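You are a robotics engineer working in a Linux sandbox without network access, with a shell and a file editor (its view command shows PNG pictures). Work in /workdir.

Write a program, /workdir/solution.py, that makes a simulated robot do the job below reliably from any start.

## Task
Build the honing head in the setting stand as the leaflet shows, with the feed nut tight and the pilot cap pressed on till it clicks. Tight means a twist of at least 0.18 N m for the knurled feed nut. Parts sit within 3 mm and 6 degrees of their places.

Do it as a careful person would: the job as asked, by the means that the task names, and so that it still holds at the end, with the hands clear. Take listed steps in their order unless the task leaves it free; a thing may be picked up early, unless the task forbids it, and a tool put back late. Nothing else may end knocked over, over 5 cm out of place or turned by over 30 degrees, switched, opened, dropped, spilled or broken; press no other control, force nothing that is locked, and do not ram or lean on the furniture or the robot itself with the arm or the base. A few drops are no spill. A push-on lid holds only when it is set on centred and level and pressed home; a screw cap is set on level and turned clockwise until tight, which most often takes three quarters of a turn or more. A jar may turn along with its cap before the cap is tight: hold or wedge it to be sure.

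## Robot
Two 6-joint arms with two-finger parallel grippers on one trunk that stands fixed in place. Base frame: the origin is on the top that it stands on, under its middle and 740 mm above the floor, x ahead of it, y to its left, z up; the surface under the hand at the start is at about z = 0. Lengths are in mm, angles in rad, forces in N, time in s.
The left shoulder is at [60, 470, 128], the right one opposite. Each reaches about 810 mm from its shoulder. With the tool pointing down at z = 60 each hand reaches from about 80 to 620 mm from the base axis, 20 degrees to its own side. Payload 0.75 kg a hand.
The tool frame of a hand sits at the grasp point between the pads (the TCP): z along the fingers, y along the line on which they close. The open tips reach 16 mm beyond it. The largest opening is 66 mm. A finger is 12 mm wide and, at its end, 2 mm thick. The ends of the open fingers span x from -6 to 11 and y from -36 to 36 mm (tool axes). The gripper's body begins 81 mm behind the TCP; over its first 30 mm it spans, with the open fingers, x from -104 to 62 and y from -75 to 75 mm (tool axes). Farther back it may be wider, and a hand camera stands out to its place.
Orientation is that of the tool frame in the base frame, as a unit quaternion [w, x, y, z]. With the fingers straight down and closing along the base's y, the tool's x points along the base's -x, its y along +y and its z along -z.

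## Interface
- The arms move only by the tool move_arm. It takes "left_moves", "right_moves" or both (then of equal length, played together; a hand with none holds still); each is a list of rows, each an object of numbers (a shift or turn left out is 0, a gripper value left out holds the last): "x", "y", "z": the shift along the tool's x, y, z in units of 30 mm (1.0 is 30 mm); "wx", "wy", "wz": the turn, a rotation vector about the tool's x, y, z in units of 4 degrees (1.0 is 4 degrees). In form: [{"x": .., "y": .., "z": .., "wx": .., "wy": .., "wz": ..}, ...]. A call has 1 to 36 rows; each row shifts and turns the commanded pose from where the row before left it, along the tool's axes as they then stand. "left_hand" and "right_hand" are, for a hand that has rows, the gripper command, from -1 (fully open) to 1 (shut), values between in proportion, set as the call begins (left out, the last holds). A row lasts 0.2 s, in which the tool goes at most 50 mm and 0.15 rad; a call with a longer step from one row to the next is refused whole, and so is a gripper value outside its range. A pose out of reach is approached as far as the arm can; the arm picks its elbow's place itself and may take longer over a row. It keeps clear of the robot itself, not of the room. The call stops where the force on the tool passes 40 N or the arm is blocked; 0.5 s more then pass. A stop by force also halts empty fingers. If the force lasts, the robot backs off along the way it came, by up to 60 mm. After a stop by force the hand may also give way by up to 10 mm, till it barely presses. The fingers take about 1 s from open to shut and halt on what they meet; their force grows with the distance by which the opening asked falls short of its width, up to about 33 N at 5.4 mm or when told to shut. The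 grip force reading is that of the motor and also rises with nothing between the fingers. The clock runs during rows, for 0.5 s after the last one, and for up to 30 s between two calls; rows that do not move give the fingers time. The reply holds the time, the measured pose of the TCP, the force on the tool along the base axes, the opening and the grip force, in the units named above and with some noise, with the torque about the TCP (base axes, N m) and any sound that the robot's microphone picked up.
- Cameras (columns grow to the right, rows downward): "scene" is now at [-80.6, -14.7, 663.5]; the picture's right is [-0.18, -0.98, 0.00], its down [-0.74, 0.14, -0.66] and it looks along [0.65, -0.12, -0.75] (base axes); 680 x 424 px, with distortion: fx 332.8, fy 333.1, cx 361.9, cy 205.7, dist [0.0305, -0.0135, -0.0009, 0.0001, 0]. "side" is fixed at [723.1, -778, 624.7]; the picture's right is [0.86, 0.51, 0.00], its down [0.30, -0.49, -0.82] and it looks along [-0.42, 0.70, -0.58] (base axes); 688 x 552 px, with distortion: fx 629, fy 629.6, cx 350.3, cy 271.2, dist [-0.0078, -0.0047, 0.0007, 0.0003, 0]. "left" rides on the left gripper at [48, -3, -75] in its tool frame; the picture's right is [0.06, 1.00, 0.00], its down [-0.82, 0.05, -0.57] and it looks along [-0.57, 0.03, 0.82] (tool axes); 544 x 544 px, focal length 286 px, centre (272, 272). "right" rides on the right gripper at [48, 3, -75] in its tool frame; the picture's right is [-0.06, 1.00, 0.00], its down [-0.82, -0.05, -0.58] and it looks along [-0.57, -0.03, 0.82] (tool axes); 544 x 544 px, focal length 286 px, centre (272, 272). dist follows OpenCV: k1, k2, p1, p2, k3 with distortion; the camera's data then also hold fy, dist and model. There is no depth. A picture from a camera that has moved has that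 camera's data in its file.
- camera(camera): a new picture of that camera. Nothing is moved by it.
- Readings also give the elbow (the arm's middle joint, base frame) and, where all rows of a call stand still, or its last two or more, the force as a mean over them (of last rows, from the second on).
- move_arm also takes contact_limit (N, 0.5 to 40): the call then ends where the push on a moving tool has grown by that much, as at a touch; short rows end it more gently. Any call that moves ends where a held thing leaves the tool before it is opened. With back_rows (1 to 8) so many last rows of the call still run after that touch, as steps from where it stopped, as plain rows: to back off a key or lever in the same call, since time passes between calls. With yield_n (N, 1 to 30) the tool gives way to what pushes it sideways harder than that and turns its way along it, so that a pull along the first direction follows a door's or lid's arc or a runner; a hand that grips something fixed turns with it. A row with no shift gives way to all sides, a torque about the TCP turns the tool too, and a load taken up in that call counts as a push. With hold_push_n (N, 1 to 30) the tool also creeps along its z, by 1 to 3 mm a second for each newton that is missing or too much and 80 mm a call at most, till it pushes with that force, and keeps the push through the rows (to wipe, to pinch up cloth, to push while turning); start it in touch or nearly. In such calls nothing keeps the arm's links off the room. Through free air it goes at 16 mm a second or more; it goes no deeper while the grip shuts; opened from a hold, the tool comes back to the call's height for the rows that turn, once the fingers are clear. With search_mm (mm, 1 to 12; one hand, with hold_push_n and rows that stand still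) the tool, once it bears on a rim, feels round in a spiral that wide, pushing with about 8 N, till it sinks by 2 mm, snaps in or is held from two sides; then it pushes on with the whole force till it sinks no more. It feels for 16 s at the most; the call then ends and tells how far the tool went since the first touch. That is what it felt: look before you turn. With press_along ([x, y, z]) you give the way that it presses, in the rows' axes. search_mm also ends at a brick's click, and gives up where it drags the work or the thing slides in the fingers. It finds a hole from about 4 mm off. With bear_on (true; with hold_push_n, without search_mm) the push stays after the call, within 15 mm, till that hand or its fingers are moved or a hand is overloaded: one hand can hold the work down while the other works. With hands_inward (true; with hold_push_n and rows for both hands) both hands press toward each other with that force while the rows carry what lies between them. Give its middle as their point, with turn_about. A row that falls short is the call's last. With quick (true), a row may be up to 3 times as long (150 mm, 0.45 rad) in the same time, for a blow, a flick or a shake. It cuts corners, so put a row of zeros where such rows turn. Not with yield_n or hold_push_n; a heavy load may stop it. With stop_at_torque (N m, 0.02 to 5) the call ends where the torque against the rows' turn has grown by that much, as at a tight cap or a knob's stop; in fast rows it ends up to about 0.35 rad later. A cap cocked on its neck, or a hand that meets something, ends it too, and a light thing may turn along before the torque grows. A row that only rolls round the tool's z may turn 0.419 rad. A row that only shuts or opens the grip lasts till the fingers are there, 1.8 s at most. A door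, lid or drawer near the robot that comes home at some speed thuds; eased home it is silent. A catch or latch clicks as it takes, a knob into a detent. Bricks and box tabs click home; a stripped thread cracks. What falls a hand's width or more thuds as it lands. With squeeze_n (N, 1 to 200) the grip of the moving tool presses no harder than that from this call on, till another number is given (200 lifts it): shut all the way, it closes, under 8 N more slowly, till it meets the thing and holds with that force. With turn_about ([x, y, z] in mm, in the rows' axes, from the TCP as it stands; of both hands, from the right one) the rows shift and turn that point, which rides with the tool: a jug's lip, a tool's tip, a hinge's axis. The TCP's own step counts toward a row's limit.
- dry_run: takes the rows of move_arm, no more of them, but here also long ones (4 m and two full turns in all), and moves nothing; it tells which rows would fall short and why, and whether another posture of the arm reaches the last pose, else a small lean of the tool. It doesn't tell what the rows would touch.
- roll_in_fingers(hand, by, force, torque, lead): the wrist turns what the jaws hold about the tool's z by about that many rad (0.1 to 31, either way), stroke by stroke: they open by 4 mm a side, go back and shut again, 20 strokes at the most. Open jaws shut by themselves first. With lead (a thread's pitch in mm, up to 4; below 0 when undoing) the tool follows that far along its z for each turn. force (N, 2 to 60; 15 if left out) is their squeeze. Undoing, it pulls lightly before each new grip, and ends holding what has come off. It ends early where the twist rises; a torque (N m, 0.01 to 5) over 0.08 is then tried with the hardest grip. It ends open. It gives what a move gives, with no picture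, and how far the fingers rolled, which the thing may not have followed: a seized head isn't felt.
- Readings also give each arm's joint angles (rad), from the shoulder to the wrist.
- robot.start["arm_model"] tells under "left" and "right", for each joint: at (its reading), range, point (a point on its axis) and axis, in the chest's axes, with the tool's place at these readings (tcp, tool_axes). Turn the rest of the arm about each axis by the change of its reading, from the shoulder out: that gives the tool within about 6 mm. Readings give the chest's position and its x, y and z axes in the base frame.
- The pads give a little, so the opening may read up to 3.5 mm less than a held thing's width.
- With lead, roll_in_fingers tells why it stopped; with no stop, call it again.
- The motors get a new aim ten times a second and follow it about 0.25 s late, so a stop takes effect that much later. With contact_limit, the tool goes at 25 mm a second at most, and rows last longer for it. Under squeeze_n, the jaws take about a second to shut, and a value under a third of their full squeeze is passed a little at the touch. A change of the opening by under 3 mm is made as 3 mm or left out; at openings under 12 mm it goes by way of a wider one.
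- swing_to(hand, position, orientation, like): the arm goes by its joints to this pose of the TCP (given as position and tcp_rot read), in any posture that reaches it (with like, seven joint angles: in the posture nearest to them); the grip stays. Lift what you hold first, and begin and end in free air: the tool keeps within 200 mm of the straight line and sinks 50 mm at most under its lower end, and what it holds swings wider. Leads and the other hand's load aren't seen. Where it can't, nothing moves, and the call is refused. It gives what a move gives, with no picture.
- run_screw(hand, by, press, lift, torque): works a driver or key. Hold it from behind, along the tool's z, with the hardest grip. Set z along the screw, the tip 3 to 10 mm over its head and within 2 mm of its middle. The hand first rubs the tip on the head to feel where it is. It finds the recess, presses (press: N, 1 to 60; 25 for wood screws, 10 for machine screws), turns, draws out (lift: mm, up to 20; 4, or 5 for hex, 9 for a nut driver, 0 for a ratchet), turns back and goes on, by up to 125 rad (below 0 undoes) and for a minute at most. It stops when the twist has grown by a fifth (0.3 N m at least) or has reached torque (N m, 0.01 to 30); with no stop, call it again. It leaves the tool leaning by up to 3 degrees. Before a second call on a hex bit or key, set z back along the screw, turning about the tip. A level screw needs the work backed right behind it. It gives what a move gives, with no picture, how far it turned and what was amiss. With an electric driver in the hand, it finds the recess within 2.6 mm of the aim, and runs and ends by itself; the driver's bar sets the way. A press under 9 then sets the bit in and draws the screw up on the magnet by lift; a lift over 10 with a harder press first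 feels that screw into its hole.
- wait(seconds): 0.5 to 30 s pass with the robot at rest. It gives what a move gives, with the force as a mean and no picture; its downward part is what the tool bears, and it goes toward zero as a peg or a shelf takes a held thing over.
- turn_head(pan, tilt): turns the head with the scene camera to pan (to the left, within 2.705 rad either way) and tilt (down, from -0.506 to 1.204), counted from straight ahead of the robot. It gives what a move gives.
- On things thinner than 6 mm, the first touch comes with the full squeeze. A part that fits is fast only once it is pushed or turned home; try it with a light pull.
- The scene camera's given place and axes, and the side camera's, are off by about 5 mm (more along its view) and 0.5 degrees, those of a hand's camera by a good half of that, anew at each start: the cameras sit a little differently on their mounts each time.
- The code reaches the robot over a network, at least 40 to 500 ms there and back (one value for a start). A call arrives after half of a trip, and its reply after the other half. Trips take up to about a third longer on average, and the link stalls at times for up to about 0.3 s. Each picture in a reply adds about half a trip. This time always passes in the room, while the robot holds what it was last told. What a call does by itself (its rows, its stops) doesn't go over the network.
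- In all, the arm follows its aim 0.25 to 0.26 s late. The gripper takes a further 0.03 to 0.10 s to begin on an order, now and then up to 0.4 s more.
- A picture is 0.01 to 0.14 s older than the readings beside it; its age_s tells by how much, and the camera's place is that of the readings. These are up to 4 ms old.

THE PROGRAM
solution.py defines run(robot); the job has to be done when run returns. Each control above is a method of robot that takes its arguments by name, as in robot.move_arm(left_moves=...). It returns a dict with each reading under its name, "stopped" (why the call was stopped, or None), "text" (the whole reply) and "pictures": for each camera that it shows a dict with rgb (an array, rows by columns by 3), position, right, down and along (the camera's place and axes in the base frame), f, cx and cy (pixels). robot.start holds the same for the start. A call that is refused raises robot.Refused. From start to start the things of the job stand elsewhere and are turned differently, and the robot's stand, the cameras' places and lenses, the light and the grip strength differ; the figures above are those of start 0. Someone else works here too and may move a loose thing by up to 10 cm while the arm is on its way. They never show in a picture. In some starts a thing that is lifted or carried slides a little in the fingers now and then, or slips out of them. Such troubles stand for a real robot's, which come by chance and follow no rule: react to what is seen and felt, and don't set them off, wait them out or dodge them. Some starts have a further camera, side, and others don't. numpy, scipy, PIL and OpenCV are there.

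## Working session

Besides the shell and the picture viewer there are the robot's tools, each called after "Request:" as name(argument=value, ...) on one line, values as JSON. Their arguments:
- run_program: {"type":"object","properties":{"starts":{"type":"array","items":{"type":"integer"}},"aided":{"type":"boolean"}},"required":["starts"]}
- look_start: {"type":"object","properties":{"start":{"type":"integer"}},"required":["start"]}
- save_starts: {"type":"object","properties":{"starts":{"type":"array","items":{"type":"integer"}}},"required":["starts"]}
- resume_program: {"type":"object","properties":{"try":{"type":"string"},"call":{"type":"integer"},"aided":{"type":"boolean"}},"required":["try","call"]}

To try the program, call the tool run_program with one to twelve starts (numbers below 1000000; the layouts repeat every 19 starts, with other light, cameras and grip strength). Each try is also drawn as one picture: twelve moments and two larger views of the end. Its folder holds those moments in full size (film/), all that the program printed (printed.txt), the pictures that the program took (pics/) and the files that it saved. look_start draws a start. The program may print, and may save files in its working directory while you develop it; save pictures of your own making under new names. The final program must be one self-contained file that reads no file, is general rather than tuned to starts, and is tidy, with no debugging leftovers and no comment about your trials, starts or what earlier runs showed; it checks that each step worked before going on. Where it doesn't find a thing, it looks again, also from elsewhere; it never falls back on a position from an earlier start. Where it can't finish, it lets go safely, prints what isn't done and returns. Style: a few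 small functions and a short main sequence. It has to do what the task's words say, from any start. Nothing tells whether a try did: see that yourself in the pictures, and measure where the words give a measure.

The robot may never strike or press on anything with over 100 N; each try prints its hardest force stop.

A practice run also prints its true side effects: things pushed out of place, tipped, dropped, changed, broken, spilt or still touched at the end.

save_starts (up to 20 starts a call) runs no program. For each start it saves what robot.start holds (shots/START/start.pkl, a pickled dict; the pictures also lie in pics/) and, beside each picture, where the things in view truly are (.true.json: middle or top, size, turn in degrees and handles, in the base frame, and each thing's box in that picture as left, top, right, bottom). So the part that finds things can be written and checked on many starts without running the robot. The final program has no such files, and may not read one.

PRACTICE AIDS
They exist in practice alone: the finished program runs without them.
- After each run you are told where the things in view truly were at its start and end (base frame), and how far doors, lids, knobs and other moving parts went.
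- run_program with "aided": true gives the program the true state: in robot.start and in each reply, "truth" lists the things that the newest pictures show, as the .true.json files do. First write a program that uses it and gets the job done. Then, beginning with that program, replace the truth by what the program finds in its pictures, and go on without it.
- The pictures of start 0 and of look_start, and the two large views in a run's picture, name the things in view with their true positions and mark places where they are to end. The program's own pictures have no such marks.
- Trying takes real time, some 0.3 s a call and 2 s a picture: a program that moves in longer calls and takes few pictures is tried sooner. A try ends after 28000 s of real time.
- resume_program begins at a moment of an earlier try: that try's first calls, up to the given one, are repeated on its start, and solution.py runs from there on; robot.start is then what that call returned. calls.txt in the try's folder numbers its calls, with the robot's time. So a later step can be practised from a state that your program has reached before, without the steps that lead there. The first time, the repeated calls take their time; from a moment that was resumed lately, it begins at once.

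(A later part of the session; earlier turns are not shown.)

```bash
cd /workdir/dev/src; cat a_math.py b_shapes.py
```

```text
"""Builds the honing head in the setting stand.

The hand cameras are calibrated on the fingers and the arms' joint offsets on the fixtures. Every part is then
found by fitting its edges in a picture, picked up, measured again in the fingers, set in place and checked.
Lengths are in mm and angles in rad; poses are 4 x 4 matrices in the base frame unless their name says otherwise.
"""
import functools
import itertools

import cv2
import numpy as np
from scipy.optimize import linear_sum_assignment
from scipy.spatial import ConvexHull, cKDTree
from scipy.spatial.transform import Rotation

cv2.setNumThreads(1)
DEG = np.pi / 180
RANDOM = np.random.default_rng(0)


class Failed(Exception):
    """A step did not work."""


# ---------------------------------------------------------------- poses

def frame(position=(0, 0, 0), turn=(0, 0, 0)):
    """The pose with this position and this rotation vector."""
    pose = np.eye(4)
    pose[:3, :3] = cv2.Rodrigues(np.array(turn, float))[0]
    pose[:3, 3] = position
    return pose


def shift(x=0, y=0, z=0):
    return frame((x, y, z))


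def spin(angle):
    return frame(turn=(0, 0, angle))


def pitch(angle):
    return frame(turn=(0, angle, 0))


def twist(vector):
    return frame(vector[:3], vector[3:])


def untwist(pose):
    return np.concatenate([pose[:3, 3], cv2.Rodrigues(pose[:3, :3])[0].ravel()])


def inv(pose):
    result = np.eye(4)
    result[:3, :3] = pose[:3, :3].T
    result[:3, 3] = -pose[:3, 3] @ pose[:3, :3]
    return result


def apply(pose, points):
    return np.asarray(points, float) @ pose[:3, :3].T + pose[:3, 3]


def level(pose):
    """The pose, stood upright on the table."""
    return shift(*pose[:2, 3]) @ spin(np.arctan2(pose[1, 0], pose[0, 0]))


def norm(vectors):
    return np.linalg.norm(vectors, axis=-1)


def first(items):
    return items[0]


def spread(x, y, z, rx, ry, rz):
    """The covariance of a pose from its standard deviations in mm and degrees."""
    return np.diag(np.square([x, y, z, rx * DEG, ry * DEG, rz * DEG]))


def carry_over(cov, pose):
    """A pose covariance given in some frame, seen from the frame that has this pose in it."""
    back = inv(pose)
    turn = back[:3, :3]
    adjoint = np.block([[turn, np.cross(back[:3, 3], turn.T).T], [np.zeros((3, 3)), turn]])
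    return adjoint @ cov @ adjoint.T


def slopes_of(function, at):
    """How the pose function(at) moves, in its own frame, with each of its arguments."""
    back = inv(function(at))
    return np.array([untwist(back @ function(at + 1e-3 * step)) / 1e-3 for step in np.eye(len(at))]).T


# ---------------------------------------------------------------- shapes

class Shape:
    """What a camera sees of a thing (edges and round flanks) and the room it takes (convex solids)."""

    def __init__(self, spacing):
        self.spacing = spacing
        self.points, self.tangents = np.zeros((0, 3)), np.zeros((0, 3))
        self.flanks, self.hulls, self.planes = [], [], []

    def steps(self, length, least=1):
        count = max(least, round(length / self.spacing))
        return (np.arange(count) + 0.5) / count

    def add(self, points, tangents):
        self.points, self.tangents = np.vstack([self.points, points]), np.vstack([self.tangents, tangents])
        return self

    def line(self, a, b):
        a, b = np.array(a, float), np.array(b, float)
        length = norm(b - a)
        along = 0.5 + self.steps(length - 1)[:, None] * (length - 1)
        return self.add(a + along * (b - a) / length, np.tile((b - a) / length, (len(along), 1)))

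    def chain(self, corners, z):
        for a, b in zip(corners, corners[1:]):
            self.line((*a, z), (*b, z))
        return self

    def rectangle(self, x0, x1, y0, y1, z):
        return self.chain([(x0, y0), (x1, y0), (x1, y1), (x0, y1), (x0, y0)], z)

    def ring(self, radius, z, at=(0, 0), start=0, end=2 * np.pi):
        angles = start + self.steps(radius * (end - start), 6) * (end - start)
        cos, sin = np.cos(angles), np.sin(angles)
        return self.add(np.c_[cos, sin, 0 * cos] * radius + (*at, z), np.c_[-sin, cos, 0 * cos])

    def flank(self, a, b, radius_a, radius_b):
        a, b = np.array(a, float), np.array(b, float)
        length = norm(b - a)
        self.flanks.append((a, (b - a) / length, radius_a, (radius_b - radius_a) / length, self.steps(length) * length))
        return self

    def solid(self, corners):
        self.hulls.append(np.array(corners, float))
        self.planes.append(np.unique(ConvexHull(corners).equations.round(5), axis=0))
        return self

    def box(self, x0, x1, y0, y1, z0, z1, edges="top foot sides"):
        for name, z in (("top", z1), ("foot", z0)):
            if name in edges:
                self.rectangle(x0, x1, y0, y1, z)
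        if "sides" in edges:
            for x, y in itertools.product((x0, x1), (y0, y1)):
                self.line((x, y, z0), (x, y, z1))
        return self.solid(list(itertools.product((x0, x1), (y0, y1), (z0, z1))))

    def rod(self, r0, r1, z0, z1, edges="top foot sides", at=(0, 0)):
        for name, radius, z in (("top", r1, z1), ("foot", r0, z0)):
            if name in edges:
                self.ring(radius, z, at)
        if "sides" in edges:
            self.flank((*at, z0), (*at, z1), r0, r1)
        return self.solid([(at[0] + radius * np.cos(angle), at[1] + radius * np.sin(angle), z)
                           for radius, z in ((r0, z0), (r1, z1)) for angle in np.arange(20) * np.pi / 10])

    def corners(self):
        return np.vstack(self.hulls)

    def middle(self):
        return (self.corners.min(0) + self.corners.max(0)) / 2

    def balls(self):
        """Middles and radii of balls that hold the solids."""
        middles = np.array([(hull.min(0) + hull.max(0)) / 2 for hull in self.hulls])
        return middles, np.array([norm(hull - middle).max() for hull, middle in zip(self.hulls, middles)])

    def outline(self, eye):
        """The edges and the flanks' outlines as seen from the eye, with their directions."""
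        points, tangents = [self.points], [self.tangents]
        for foot, axis, radius, taper, along in self.flanks:
            height = (eye - foot) @ axis
            out = eye - foot - height * axis
            distance = max(norm(out), 1e-6)
            cos = np.clip((radius + taper * height) / distance, -1, 1)
            for side in (1, -1):
                normal = (cos * out + side * np.sqrt(1 - cos ** 2) * np.cross(axis, out)) / distance
                points.append(foot + normal * radius + along[:, None] * (axis + taper * normal))
                tangents.append(np.tile((axis + taper * normal) * (abs(cos) < 0.97), (len(along), 1)))
        return np.vstack(points), np.vstack(tangents)

    def hides(self, points, eye, grown):
        """Which points the solids, grown by so much, hide from the eye."""
        hidden = np.zeros(len(points), bool)
        rays = eye - points
        for planes, middle, radius in zip(self.planes, *self.balls):
            near = np.flatnonzero(norm(np.cross(middle - points, rays)) < (radius + 2) * norm(rays))
            if len(near):
                rate = rays[near] @ planes[:, :3].T + 1e-9
                cut = -(points[near] @ planes[:, :3].T + planes[:, 3] - grown) / rate
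                enters, leaves = np.where(rate < 0, cut, 0).max(1), np.where(rate > 0, cut, 1).min(1)
                hidden[near] |= np.maximum(enters, 0) < np.minimum(leaves, 1)
        return hidden

    def gap(self, points, radii, within=30):
        """The least distance of these balls from the solids, counted up to `within`."""
        least = within
        for planes, middle, radius in zip(self.planes, *self.balls):
            near = norm(points - middle) < radius + radii + least
            if near.any():
                least = min(least, ((points[near] @ planes[:, :3].T + planes[:, 3]).max(1) - radii[near]).min())
        return least


def stand_shape():
    shape = Shape(2).box(-24, 24, -24, 24, 16, 42).rectangle(-9.8, 9.8, -9.8, 9.8, 42)
    corners = [(-47, -57), (47, -57), (47, 57), (-47, 57)]
    for a, b in zip(corners, corners[1:] + corners[:1]):
        shape.flank((*a, 13), (*b, 13), 3, 3).flank((*a, 5), (*b, 5), 3, 3)
    rounding = np.array([way for way in itertools.product((-1, 0, 1), repeat=3) if any(way)])
    shape.solid(np.vstack([3 * rounding / norm(rounding)[:, None] + (*a, z) for a in corners for z in (5, 13)]))
    for bolt in itertools.product((-37, 37), (-47, 47)):
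        shape.ring(6, 17.2, bolt).rod(4.5, 4.5, 16, 21.2, "", bolt)
    return shape


def bolted(shape, ear, start, end):
    """Adds the two ears by which a fixture is bolted down."""
    for side in (1, -1):
        shape.box(-ear, ear, side * start, side * end, 0, 3.5, "top")
    return shape


def rack_shape():
    shape = bolted(Shape(2.5).box(-20, 20, -100, 100, 0, 26), 11.8, 100, 122.6)
    for y in POCKETS:
        shape.rectangle(-7, 7, y - 7, y + 7, 26)
    return shape.ring(4.2, 6.7, (0, 112)).ring(4.2, 6.7, (0, -112))


def holder_shape():
    shape = Shape(2.5).box(-35, 35, -35, 35, 0, 6).box(-18, 18, -18, 18, 6, 32)
    return bolted(shape, 11.8, 35, 58)


def strip_shape():
    shape = bolted(Shape(2.5).box(-18, 18, -85, 85, 0, 6), 11.8, 85, 108)
    shape.rod(8, 8, 6, 18, "foot sides", (0, -60)).rod(3, 3, 18, 24, "", (0, -60))
    return shape.rod(3.5, 3.5, 6, 18, "top sides").rod(3.5, 3.5, 6, 18, "top sides", (0, 60))


def leaflet_shape():
    shape = Shape(8).chain([(-96, -210), (-96, 210)], 2).chain([(53, -210), (53, 210)], 265)
    shape.line((-96, 210, 2), (53, 210, 265)).line((-96, -210, 2), (53, -210, 265))
    return shape.solid([(x, y, z) for y in (-210, 210) for x, z in ((-96, 0), (-96, 2), (53, 265), (97, 0))])


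def robot_shape():
    """The camera post and the feet of both arms, with the room that the robot keeps round them."""
    shape = Shape(10).rod(52, 52, 0, 70, "").box(-34, 34, -34, 34, 70, 110, "")
    shape.solid([(x + lean, y, z) for x in (-28, 28) for y in (-26, 26) for lean, z in ((0, 105), (-120, 500))])
    for y in (470, -470):
        shape.rod(106, 106, 0, 12, "", (60, y)).rod(76, 76, 12, 170, "", (60, y)).box(-150, 0, y - 60, y + 60, 0, 75, "")
    return shape


def body_shape():
    shape = Shape(1.5).box(-8, 8, -8, 8, 0, 26, "foot sides").rod(21, 21, 26, 86, "foot sides").ring(9.65, 86)
    slot = np.array([(20.6, -3.83), (15.25, -3.83), (15.25, -6.3), (11.6, -6.3)])
    for quarter in np.arange(4) * np.pi / 2:
        corners = np.vstack([slot, slot[::-1] * (1, -1)]) @ spin(quarter)[:2, :2].T
        shape.chain(corners, 86).chain(corners[[0, -1]], 32.5)
        shape.ring(20.2, 86, start=quarter + 0.19, end=quarter + np.pi / 2 - 0.19)
        for corner in corners[[0, -1]]:
            shape.line((*corner, 32.5), (*corner, 86))
    return shape.rod(3.8, 3.8, 86, 121.5, "sides").rod(3.9, 3.9, 121.5, 136.5).rod(3, 3, 136.5, 156, "top sides")


def stone_shape():
    """A stone with its abrasive towards +x."""
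    shape = Shape(1).box(-5.8, -2.85, -5.9, 5.9, 0, 62, "sides").box(-5.8, 0.14, -3.4, 3.4, 0, 62, "")
    shape.box(-2.85, 5.65, -3.5, 3.5, 0, 50.7, "")
    for z, front in ((0, 5.65), (62, 0.14)):
        half = [(front, 3.4), (-2.85, 3.4), (-2.85, 5.9), (-5.8, 5.9)]
        shape.chain(half + [(x, -y) for x, y in half[::-1]] + half[:1], z)
    for y in (3.5, -3.5):
        shape.line((5.65, y, 0), (5.65, y, 50.7))
    return shape.chain([(0.14, 3.5), (5.65, 3.5), (5.65, -3.5), (0.14, -3.5)], 50.7)


def ring_shape(radius, height, rim, bore):
    """A ring whose rounded upper rim and bore each show at a (radius, height)."""
    shape = Shape(1).rod(radius, rim[0], 0.5, rim[1]).rod(bore[0] - 1, bore[0] - 1, 0, height, "")
    return shape.ring(*bore).ring(bore[0], height - bore[1])


def cone_shape():
    shape = Shape(1).rod(6.3, 8.3, 0, 18, "foot sides").rod(8.4, 8.4, 18, 49.2, "top sides").rod(7.6, 7.6, 49, 50, "")
    return shape.ring(4.9, 50).ring(4.9, 0)


def cap_shape():
    return Shape(1).rod(9, 9, 0, 13.7).rod(9, 5, 13.7, 18, "top sides")


def finger_corners(opening, side):
    """The corners of one finger in the tool frame: four each at its tip, its knee and its root."""
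    sections = ((-0.95, 9.04, 0, 1.3, 16), (-15.36, 16.91, 3.97, 19.5, -24), (-27, 27, 4, 22, -62))
    return np.array([(x, side * (opening / 2 + y), z) for x0, x1, y0, y1, z in sections
                     for x, y in ((x0, y0), (x1, y0), (x1, y1), (x0, y1))])


def fingers_shape(opening):
    shape = Shape(1)
    for side in (1, -1):
        corners = finger_corners(opening, side)
        for a, b in ((0, 1), (0, 4), (2, 6), (1, 2)):
            shape.line(corners[a], corners[b])
        shape.solid(corners[:8]).solid(corners[4:])
    return shape


def grid(xs, ys, zs):
    return np.array(list(itertools.product(xs, ys, zs)), float)


@functools.lru_cache(maxsize=32)
def hand_balls(opening):
    """Middles and radii of balls that cover the hand, in the tool frame."""
    fingers = []
    for side in (1, -1):
        tip, knee, root = finger_corners(opening, side).reshape(3, 4, 3)
        for a, b, count in ((tip, knee, 11), (knee, root, 6)):
            for share in np.linspace(0, 1, count):
                section = a + share * (b - a)
                fingers += [section + part * (np.roll(section, 1, 0) - section) for part in (0, 1 / 3, 2 / 3)]
    groups = ((np.vstack(fingers), 0),
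              (grid((-22, 0, 22), np.linspace(-66, 66, 11), (-90, -104)), 13),
              (grid((38, 52), (-8, 8), (-80, -95)), 16),
              (grid(np.linspace(-90, -45, 4), (-14, 14), np.linspace(-97, -160, 5)), 20),
              (grid((0,), (0,), (-130, -155, -180, -205)), 48))
    return np.vstack([points for points, _ in groups]), np.concatenate([[radius] * len(points) for points, radius in groups])


POCKETS, POCKET_FLOOR = (-75, -25, 25, 75), 6
SHAPES = {"stand": stand_shape(), "rack": rack_shape(), "holder": holder_shape(), "strip": strip_shape(),
          "leaflet": leaflet_shape(), "robot": robot_shape(), "body": body_shape(), "stone": stone_shape(),
          "cone": cone_shape(), "cup": ring_shape(22.5, 16, (22.5, 14.8), (9.7, 16)),
          "spring": ring_shape(8, 18, (7.9, 16.9), (5.5, 17.6)), "washer": ring_shape(12.8, 6, (13, 5.4), (4.5, 5.6)),
          "nut": ring_shape(15.9, 14, (15.5, 13.8), (5.3, 14)), "cap": cap_shape()}
FIXTURES = ("stand", "rack", "strip", "holder")
ROUND = ("cone", "cup", "spring", "washer", "nut", "cap")
SYMMETRY = {"body": 90, "stone": 360, **dict.fromkeys(FIXTURES, 180), **dict.fromkeys(ROUND, 15)}
LYING = {"stone": [(0, 5.8), (76, 4.9), (180, 5.65), (284, 4.9)],
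         **{kind: [(roll, radius) for roll in range(0, 360, 15)]
            for kind, radius in (("body", 21), ("cone", 8.4), ("spring", 8), ("cap", 9))}}


def resting(kind, yaw=0, tilt=0, roll=0, height=None):
    """The pose of a thing that is turned like this (in degrees), with its middle so high over the origin."""
    middle = SHAPES[kind].middle
    turn = spin(yaw * DEG) @ pitch(-tilt * DEG) @ spin(roll * DEG)
    return shift(z=middle[2] if height is None else height) @ turn @ shift(*-middle)


def upright_poses(kind):
    return [resting(kind, yaw) for yaw in range(-180, 180, 15) if -SYMMETRY[kind] <= 2 * yaw < SYMMETRY[kind]]


def lying_poses(kind):
    return [resting(kind, yaw, 90, roll, height) for roll, height in LYING.get(kind, ()) if roll < SYMMETRY[kind]
            for yaw in range(0, 360, 15)]


def leaning_poses(kind):
    """Poses in which one edge of a thing lies on something higher than what bears the other."""
    rolls = range(0, SYMMETRY[kind], 30 if kind == "body" else 90)
    poses = [resting(kind, yaw, tilt, roll, 0) for tilt in ((25, 50, 72, 108) if kind in LYING else (15, 35))
             for roll in rolls for yaw in range(0, 360, 20)]
    return [shift(z=-apply(pose, SHAPES[kind].corners)[:, 2].min()) @ pose for pose in poses]


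class Thing:
    """A shape at a pose; `base` is the fixture that it is seated on, `exact` tells that a hand's camera has measured it."""

    def __init__(self, kind, pose, shape=None):
        self.kind, self.pose, self.shape = kind, pose, shape or SHAPES[kind]
        self.base, self.exact = None, False

    def at(self, pose):
        return Thing(self.kind, pose, self.shape)

    @property
    def middle(self):
        return apply(self.pose, self.shape.middle)
```

```bash
cd /workdir/dev/src; cat c_vision.py d_arm.py
```

```text
# ---------------------------------------------------------------- fitting shapes to pictures

class Fit:
    """A pose found in a picture, its information matrix and how well the edges agreed (0 to 1)."""

    def __init__(self, pose, info, score, count):
        self.pose, self.info, self.score, self.count = pose, info, score, count


class View:
    """A picture without distortion and the pose of its camera."""

    def __init__(self, picture):
        u, _, vt = np.linalg.svd(np.c_[picture["right"], picture["down"], picture["along"]])
        self.pose = frame(picture["position"])
        self.pose[:3, :3] = u @ vt
        self.doubt = spread(4, 4, 6, 0.5, 0.5, 0.5)
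        self.focal, self.centre = picture["f"], np.array([picture["cx"], picture["cy"]]) - 0.5
        self.image = np.asarray(picture["rgb"], np.float32)
        if picture.get("dist") is not None:
            lens, ideal = (np.array([[self.focal, 0, self.centre[0]], [0, fy, self.centre[1]], [0, 0, 1]])
                           for fy in (picture.get("fy", self.focal), self.focal))
            self.image = cv2.undistort(self.image, lens, np.asarray(picture["dist"], float), None, ideal)
        self.size = np.array(self.image.shape[1::-1])
        smooth = cv2.GaussianBlur(self.image, (0, 0), 0.6)
        self.dx, self.dy = cv2.Scharr(smooth, -1, 1, 0) / 32, cv2.Scharr(smooth, -1, 0, 1) / 32
        self.blockers, self.sighted = [], False

    def project(self, points, pose=np.eye(4)):
        seen = apply(inv(self.pose) @ pose, points)
        return seen[..., :2] / np.maximum(seen[..., 2:], 1e-3) * self.focal + self.centre

    def point_at(self, pixel, height):
        """The point at this height that is seen at the pixel."""
        ray = self.pose[:3, :3] @ np.r_[(pixel - self.centre) / self.focal, 1]
        return self.pose[:3, 3] + ray * (height - self.pose[2, 3]) / min(ray[2], -1e-3)

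    def silhouette(self, things, corner=(0, 0), size=None):
        """The pixels that these things cover, in a window of the picture."""
        mask = np.zeros((self.size if size is None else size)[::-1], np.uint8)
        for thing in things:
            for hull in thing.shape.hulls:
                seen = apply(inv(self.pose) @ thing.pose, hull)
                front, behind = seen[seen[:, 2] > 15, None], seen[seen[:, 2] <= 15]
                cuts = front + (behind - front) * (front[..., 2:] - 15) / (front[..., 2:] - behind[:, 2:])
                if len(front):
                    pixels = self.project(np.vstack([front[:, 0], cuts.reshape(-1, 3)]), self.pose) - corner
                    cv2.fillConvexPoly(mask, cv2.convexHull(np.round(8 * pixels).astype(np.int32)), 1, shift=3)
        return mask

    def shows(self, point, margin=20):
        pixel = self.project(point)
        return (pixel > margin).all() and (pixel < self.size - margin).all()

    def scale_at(self, point):
        """Pixels to the mm at this point."""
        return self.focal / norm(point - self.pose[:3, 3])

    def slopes(self, points, pose, normals):
        """How far the points' pixels move along the normals with each step of the pose."""
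        local = inv(self.pose) @ pose
        seen = apply(local, points)
        inward = -(normals * seen[:, :2]).sum(1) / seen[:, 2]
        moves = (np.c_[normals, inward] * self.focal / seen[:, 2:]) @ local[:3, :3]
        return np.hstack([moves, np.cross(points, moves)])

    def visible(self, thing, others):
        """The thing's edge points that can be seen and stand apart from each other, with their normals in the picture."""
        points, tangents = thing.shape.outline(apply(inv(thing.pose), self.pose[:3, 3]))
        pixels, depth = self.project(points, thing.pose), apply(inv(self.pose) @ thing.pose, points)[:, 2]
        runs = self.project(points + 0.1 * tangents, thing.pose) - pixels
        normals = runs[:, ::-1] * (1, -1) / np.maximum(norm(runs), 1e-9)[:, None]
        keep = np.flatnonzero((depth > 20) & (norm(runs) * depth > 0.025 * self.focal)
                              & (pixels > 4).all(1) & (pixels < self.size - 5).all(1))
        for other in [thing, *others, *self.blockers]:
            back = inv(other.pose)
            keep = keep[~other.shape.hides(apply(back @ thing.pose, points[keep]), apply(back, self.pose[:3, 3]),
                                           -0.12 if other is thing else 0.7)]
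        a, b = keep[cKDTree(pixels[keep]).query_pairs(3.0, output_type="ndarray").T]
        apart = np.abs(((pixels[a] - pixels[b]) * normals[a]).sum(1))
        crowded = (apart > 0.6) & (apart < 1.8) & (np.abs((normals[a] * normals[b]).sum(1)) > 0.9)
        keep = np.setdiff1d(keep, np.r_[a[crowded], b[crowded]])
        return points[keep], normals[keep]

    def match(self, pixels, normals, width):
        """For each pixel, how far along its normal the best edge within about `width` lies, and its weight."""
        reach = np.ceil(2.5 * width + 1)
        offsets, rise = np.arange(-reach, reach + 0.1, 0.5), 0
        for side in (-1, 0, 1):
            at = (pixels + side * normals[:, ::-1] * (1, -1))[:, None] + normals[:, None] * offsets[:, None]
            for image, part in ((self.dx, normals[:, :1, None]), (self.dy, normals[:, 1:, None])):
                rise = rise + cv2.remap(image, at.astype(np.float32), None, cv2.INTER_CUBIC) * part
        rise = np.sqrt((rise ** 2).mean(-1)) / 3
        middle = rise[:, 1:-1]
        peaks = (middle >= rise[:, :-2]) & (middle > rise[:, 2:]) & (middle > 1.5)
        merit = np.where(peaks, np.minimum(middle, 25) * np.exp(-0.5 * (offsets[1:-1] / width) ** 2), 0)
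        rows, best = np.arange(len(pixels)), merit.argmax(1)
        a, b, c = (rise[rows, best + k] for k in range(3))
        misses = offsets[best + 1] + 0.25 * (a - c) / np.minimum(a - 2 * b + c, -1e-6)
        return misses, np.where(merit[rows, best] > 0, b / (b + 5), 0)

    def edge_maps(self):
        """How clearly each pixel lies on an edge, for eight directions of its normal."""
        xx, xy, yy = ((a * b).sum(-1) for a, b in ((self.dx, self.dx), (self.dx, self.dy), (self.dy, self.dy)))
        across = [np.sqrt(np.abs(xx * float(np.cos(a) ** 2) + xy * float(np.sin(2 * a)) + yy * float(np.sin(a) ** 2)))
                  for a in np.arange(8) * np.pi / 8]
        clear = (np.maximum(across[k] - across[k - 4], 0) for k in range(8))
        return [cv2.copyMakeBorder(cv2.GaussianBlur(edge / (edge + 8), (0, 0), 1.2), *[MARGIN] * 4, cv2.BORDER_CONSTANT)
                for edge in clear]

    def votes(self, pixels, normals, reach):
        """How well these edge points fit for each shift of up to `reach` pixels."""
        bins = np.round(np.arctan2(normals[:, 1], normals[:, 0]) * 8 / np.pi).astype(int) % 8
        corners = np.clip(np.round(pixels).astype(int), 0, self.size - 1) + MARGIN - reach
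        span = 2 * reach + 1
        return sum(self.edge_maps[k][y:y + span, x:x + span] for k, (x, y) in zip(bins, corners)) / len(bins)


MARGIN = 100


def refine(view, thing, expected, cov, others=(), widths=(3, 2, 1.5, 1, 1)):
    """Moves the thing onto the picture's edges, starting at its pose and drawn towards the expected one."""
    pose, prior = thing.pose, np.linalg.inv(cov)
    for step, width in enumerate(widths):
        if step % 2 == 0:
            points, normals = view.visible(thing.at(pose), others)
            if len(points) < 12:
                return Fit(pose, 0 * prior, 0, 0)
        misses, strengths = view.match(view.project(points, pose), normals, width)
        slopes = view.slopes(points, pose, normals)
        weighted = slopes.T * strengths / (1 + (misses / (0.6 * width)) ** 2) / (3 * width ** 2)
        info = weighted @ slopes
        pose = pose @ twist(np.linalg.solve(info + prior, weighted @ misses + prior @ untwist(inv(pose) @ expected)))
    return Fit(pose, info, (strengths * np.exp(-0.5 * (misses / 0.7) ** 2)).mean(), len(points))


def doubt_in(view, pose):
    """How the doubt in the camera's place shows in the pose of something that it sees."""
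    return carry_over(view.doubt, inv(view.pose) @ pose)


def surprise(pose, expected, cov):
    miss = untwist(inv(expected) @ pose)
    return miss @ np.linalg.solve(cov, miss)


def seeds(view, thing, expected, cov, others, samples):
    """Poses drawn round the thing's pose, each slid to where the picture's edges suit it best, with their merit."""
    points, normals = view.visible(thing, others)
    if len(points) < 12:
        return []
    points, normals = (array[::max(1, len(array) // 110)] for array in (points, normals))
    middle = points.mean(0)
    slopes = view.slopes(np.array([middle, middle]), thing.pose, np.eye(2))
    blur = slopes @ cov @ slopes.T + 4 * np.eye(2)
    slide = cov @ slopes.T @ np.linalg.inv(blur)
    reach = int(min(3.5 * np.sqrt(blur.diagonal().max()), MARGIN))
    shifts = np.dstack(np.meshgrid(*[np.arange(-reach, reach + 1)] * 2))
    from_expected = shifts + view.project(middle, thing.pose) - view.project(middle, expected)
    cost = 0.003 * (from_expected @ np.linalg.inv(blur) * from_expected).sum(-1)
    found = []
    for index, draw in enumerate(RANDOM.multivariate_normal(np.zeros(6), cov, samples)):
        draw = (draw - slide @ slopes @ draw) * (index > 0)
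        merit = view.votes(view.project(points, thing.pose @ twist(draw)), normals, reach) - cost
        best = np.unravel_index(merit.argmax(), merit.shape)
        found.append((merit[best], thing.pose @ twist(draw + slide @ shifts[best]), expected))
    return found


def locate(view, thing, cov, others=(), guesses=None, samples=10):
    """The best fit of a thing that is near its pose, or near one of the guesses, within this covariance."""
    found = [seed for guess in guesses or [thing.pose] for seed in seeds(view, thing.at(guess), guess, cov, others, samples)]
    best = Fit(thing.pose, np.zeros((6, 6)), 0, 0)
    for _, pose, expected in sorted(found, key=lambda seed: -seed[0])[:3]:
        closer = seeds(view, thing.at(pose), pose, cov / 6, others, samples) or [(0, pose)]
        fit = refine(view, thing.at(max(closer, key=lambda seed: seed[0])[1]), expected, cov, others, (4, 3, 2, 1.5, 1, 1, 1))
        fit.score -= 0.002 * surprise(fit.pose, expected, cov)
        best = max(best, fit, key=lambda each: each.score)
    record(view, thing, cov, others, guesses, best)  #DBG
    return best


# ---------------------------------------------------------------- arms

SIDES = {"left": 1, "right": -1}
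LOWEST = np.array([-2.9, -1.75, 0.30, -2.4, 0.25, -2.97])
HIGHEST = np.array([2.9, 1.17, 2.95, 2.4, 2.12, 2.97])
STICKINESS = np.array([800, 200, 600, 30, 30, 10])
FULL_OPENING = 66


def joint_signs(side):
    return np.array([-SIDES[side], 1, 1, -SIDES[side], 1, -SIDES[side]])


def shoulder(side):
    return np.array([60, 470 * SIDES[side], 128])


def links(side, joints):
    """The poses of the elbow, the wrist and the tool."""
    a = joints * joint_signs(side)
    elbow = frame(shoulder(side), (0, 0, a[0])) @ pitch(a[1]) @ frame((59.55, 0, 300), (0, a[2], 0))
    wrist = elbow @ frame((0, 0, 300), (0, 0, a[3])) @ pitch(a[4])
    return elbow, wrist, wrist @ frame((0, 0, 199.7), (0, 0, a[5]))


def forward(side, joints):
    return links(side, joints)[2]


def backward(side, tool):
    """The joint angles that give this tool pose, or None if it is too far."""
    x, y, z = apply(tool, (0, 0, -199.7)) - shoulder(side)
    upper, kink = np.hypot(59.55, 300), np.arctan2(59.55, 300)
    cos = (x * x + y * y + z * z - upper ** 2 - 300 ** 2) / (600 * upper)
    if abs(cos) >= 1:
        return None
    waist, bend = np.arctan2(y, x), np.arccos(cos)
    lean = np.arctan2(np.hypot(x, y), z) - np.arctan2(300 * np.sin(bend), upper + 300 * cos) - kink
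    rest = inv(spin(waist) @ pitch(lean + bend + kink)) @ tool
    wrist = np.arctan2(rest[1, 2], rest[0, 2]), np.arccos(np.clip(rest[2, 2], -1, 1)), np.arctan2(rest[2, 1], -rest[2, 0])
    return np.array([waist, lean, bend + kink, *wrist]) * joint_signs(side)


def lag(joints, heading):
    """How far the joints stay behind their command: they sag under the arm's weight and stick by friction."""
    forearm = np.sin(joints[1] + joints[2])
    reach = np.sin(joints[1] + 0.2) + forearm
    return 1e-3 * (np.array([0, -12 * reach, -9 * forearm, 0, 0, 0]) + np.array([5, 4 + 6 * abs(reach), 6, 2, 2, 3]) * heading)


def between(start, end, step=25):
    """Poses along the straight way from start to end."""
    turn = untwist(inv(start) @ end)
    count = int(max(1, np.ceil(norm(turn[:3]) / step), np.ceil(norm(turn[3:]) / 0.1)))
    return [start @ twist(turn * (index + 1) / count) for index in range(count)]


class Arm:
    """One arm: its readings, its estimated joint offsets, its camera and what it holds."""

    def __init__(self, robot, side):
        self.robot, self.side = robot, side
        self.offsets = np.zeros(6)
        self.mount, self.hold, self.heard = None, None, ""
        self.read(robot.start)
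        self.start_over()

    def read(self, reply):
        """Takes over a reply's readings; the finer position reading sharpens the rounded joint angles."""
        self.reply, self.opening = reply, reply[self.side + "_opening"]
        self.push, self.heard = reply[self.side + "_ft_force"][2], self.heard + str(reply.get("heard", ""))
        self.joints = np.delete(reply[self.side + "_joint angles"], 2)
        tool = forward(self.side, self.joints)
        slopes = tool[:3, :3] @ slopes_of(lambda joints: forward(self.side, joints), self.joints)[:3]
        miss = reply[self.side + "_position"] - tool[:3, 3]
        self.joints = self.joints + slopes.T @ np.linalg.solve(slopes @ slopes.T + 1e4 * np.eye(3), miss)
        return reply

    @property
    def pose(self):
        """Where the tool truly is, as far as known."""
        return forward(self.side, self.joints + self.offsets)

    @property
    def target(self):
        """Where the tool was last sent."""
        return forward(self.side, self.goal + self.offsets)

    def joints_for(self, pose, margin=0.0):
        """The joint readings at which the tool truly has this pose, or None."""
        joints = backward(self.side, pose)
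        if joints is not None and (joints - self.offsets > LOWEST + margin).all() and (joints - self.offsets < HIGHEST - margin).all():
            return joints - self.offsets
        return None

    def call(self, control, **arguments):
        try:
            return self.read(control(**arguments))
        except self.robot.Refused as refusal:
            self.start_over()
            raise Failed(str(refusal)) from None

    def send(self, rows, **options):
        rows = [dict(zip(("x", "y", "z", "wx", "wy", "wz"), map(float, np.r_[row[:3] / 30, row[3:] / (4 * DEG)])))
                for row in rows]
        return self.call(self.robot.move_arm, **{self.side + "_moves": rows}, **options)

    def start_over(self):
        """After a stop the robot's command is about where the arm is."""
        self.goal, self.aim, self.heading, self.trim = self.joints, self.joints, np.zeros(6), np.zeros(6)
        self.adrift = True

    def follow(self, waypoints):
        """Goes through these joint readings, leading each joint by its lag."""
        rows = []
        for joints in waypoints:
            self.heading = np.clip(self.heading + (joints - self.goal) / 0.001, -1, 1)
            self.trim = self.trim * np.exp(-np.abs(joints - self.goal).max() / 1.5)
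            aim = joints + self.trim + lag(joints, self.heading)
            rows += self.rows_between(self.aim, aim)
            self.goal, self.aim = joints, aim
        for start in range(0, len(rows), 36):
            if self.send(rows[start:start + 36])["stopped"]:
                self.start_over()
                raise Failed(self.reply["stopped"])
            if "out of reach" in self.reply["text"] or start + 36 >= len(rows) and np.abs(self.joints - self.goal).max() > 0.3:
                self.swing(self.joints)
                raise Failed("the %s arm did not get where it was sent" % self.side)

    def miss(self, point):
        """How far this point of the tool lies from where it was sent."""
        return apply(self.pose, point) - apply(self.target, point)

    def learn(self, point, rise):
        """Trims the next moves by the present miss, upward by `rise` at most, mostly with the joints that stick least."""
        slopes = slopes_of(lambda joints: forward(self.side, joints) @ shift(*point), self.joints)
        slopes = np.vstack([self.pose[:3, :3] @ slopes[:3], 70 * slopes[3:]])
        wanted = slopes @ (self.goal - self.joints)
        wanted[2] = min(wanted[2], rise)
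        self.trim = self.trim + 0.7 * np.linalg.solve(slopes.T @ slopes + np.diag(STICKINESS ** 2), slopes.T @ wanted)

    def rows_between(self, start, end):
        step = untwist(inv(forward(self.side, start)) @ forward(self.side, end))
        if norm(step[:3]) < 49 and norm(step[3:]) < 0.148:
            return [step]
        middle = (start + end) / 2
        return self.rows_between(start, middle) + self.rows_between(middle, end)

    def joint_steps(self, start, end):
        """Even steps from one posture to another, each short enough for one row."""
        poses = [forward(self.side, joints) for joints in np.linspace(start, end, 7)]
        moves = np.array([untwist(inv(a) @ b) for a, b in zip(poses, poses[1:])])
        count = int(np.ceil(6 * max(norm(moves[:, :3]).max() / 38, norm(moves[:, 3:]).max() / 0.125)))
        return np.linspace(start, end, count + 1)[1:]

    def line(self, pose, step=25):
        """Moves the tool straight to this pose, `step` mm in each row."""
        waypoints = [self.joints_for(each, -0.06) for each in between(self.target, pose, step)]
        if any(joints is None for joints in waypoints):
            raise Failed("the %s arm cannot reach there" % self.side)
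        self.follow(waypoints)

    def glide(self, pose, point, step=10, tolerance=np.inf):
        """Moves straight to the pose, trimmed by the last miss, and again while the point misses sideways."""
        for _ in range(6):
            self.learn(point, abs(pose[2, 3] - self.target[2, 3]))
            self.line(pose, step)
            say("   glide", self.miss(point), self.reply[self.side + "_ft_force"])  #DBG
            if norm(self.miss(point) * (1, 1, 0.4 * (self.miss(point)[2] > 0))) < tolerance:
                break

    def swing(self, joints):
        """Goes to these joint readings from any posture, on a way of the robot's own choice."""
        aim = joints + lag(joints, 0)
        tool = forward(self.side, aim)
        self.call(self.robot.swing_to, hand=self.side, position=tool[:3, 3].tolist(), like=np.insert(aim, 2, 0).tolist(),
                  orientation=np.roll(Rotation.from_matrix(tool[:3, :3]).as_quat(), 1).tolist())
        self.start_over()
        if not self.reply["stopped"]:
            self.goal, self.aim, self.adrift = joints, aim, False

    def roll(self, angle, step=0.4, **options):
        """Turns the last joint alone, clockwise seen from the wrist. Tells whether it was stopped."""
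        count, last = int(np.ceil(abs(angle) / step)), np.eye(6)[5]
        self.goal, self.aim = (joints + last * angle * joint_signs(self.side) for joints in (self.goal, self.aim))
        if self.send([last * angle / count] * count, **options)["stopped"]:
            self.start_over()
        say("   roll", float(angle), float(self.joints[5]), self.reply[self.side + "_torque"], self.opening, bool(self.reply["stopped"]))  #DBG
        return bool(self.reply["stopped"])

    def grip(self, opening):
        """Sets the fingers' opening; 0 shuts them on what lies between."""
        command = float(np.clip(1 - 2 * opening / FULL_OPENING, -1, 1))
        if self.send([np.zeros(6)] * 2, **{self.side + "_hand": command})["stopped"]:
            self.start_over()
        say("   grip", opening, self.opening, self.reply[self.side + "_grasp_force"])  #DBG

    def look(self):
        """A picture from the hand's camera, placed by the calibration."""
        picture = self.robot.camera(camera=self.side)["pictures"][self.side]
        view = View(picture)
        view.joints, view.tool = self.joints, self.pose
        if self.mount is None:
            self.mount = inv(view.tool) @ view.pose
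        view.pose = view.tool @ self.mount
        view.blockers = [Thing("fingers", view.tool, fingers_shape(round(self.opening, 1)))]
        keep_picture(view, picture, self.side)  #DBG
        return view

    def calibrate_camera(self):
        """Finds the camera's true place on the hand from where it sees the fingers."""
        self.mount, self.offsets = None, np.zeros(6)
        view = self.look()
        fingers, view.blockers = view.blockers[0], []
        fit = locate(view, fingers, carry_over(spread(3, 3, 3, 0.3, 0.3, 0.3), inv(self.mount)), samples=20)
        if fit.score < 0.3:
            raise Failed("the %s camera does not show the fingers" % self.side)
        self.mount = inv(fit.pose) @ view.pose
        say("mount", self.side, fit.score, self.mount[:3, 3])  #DBG
```

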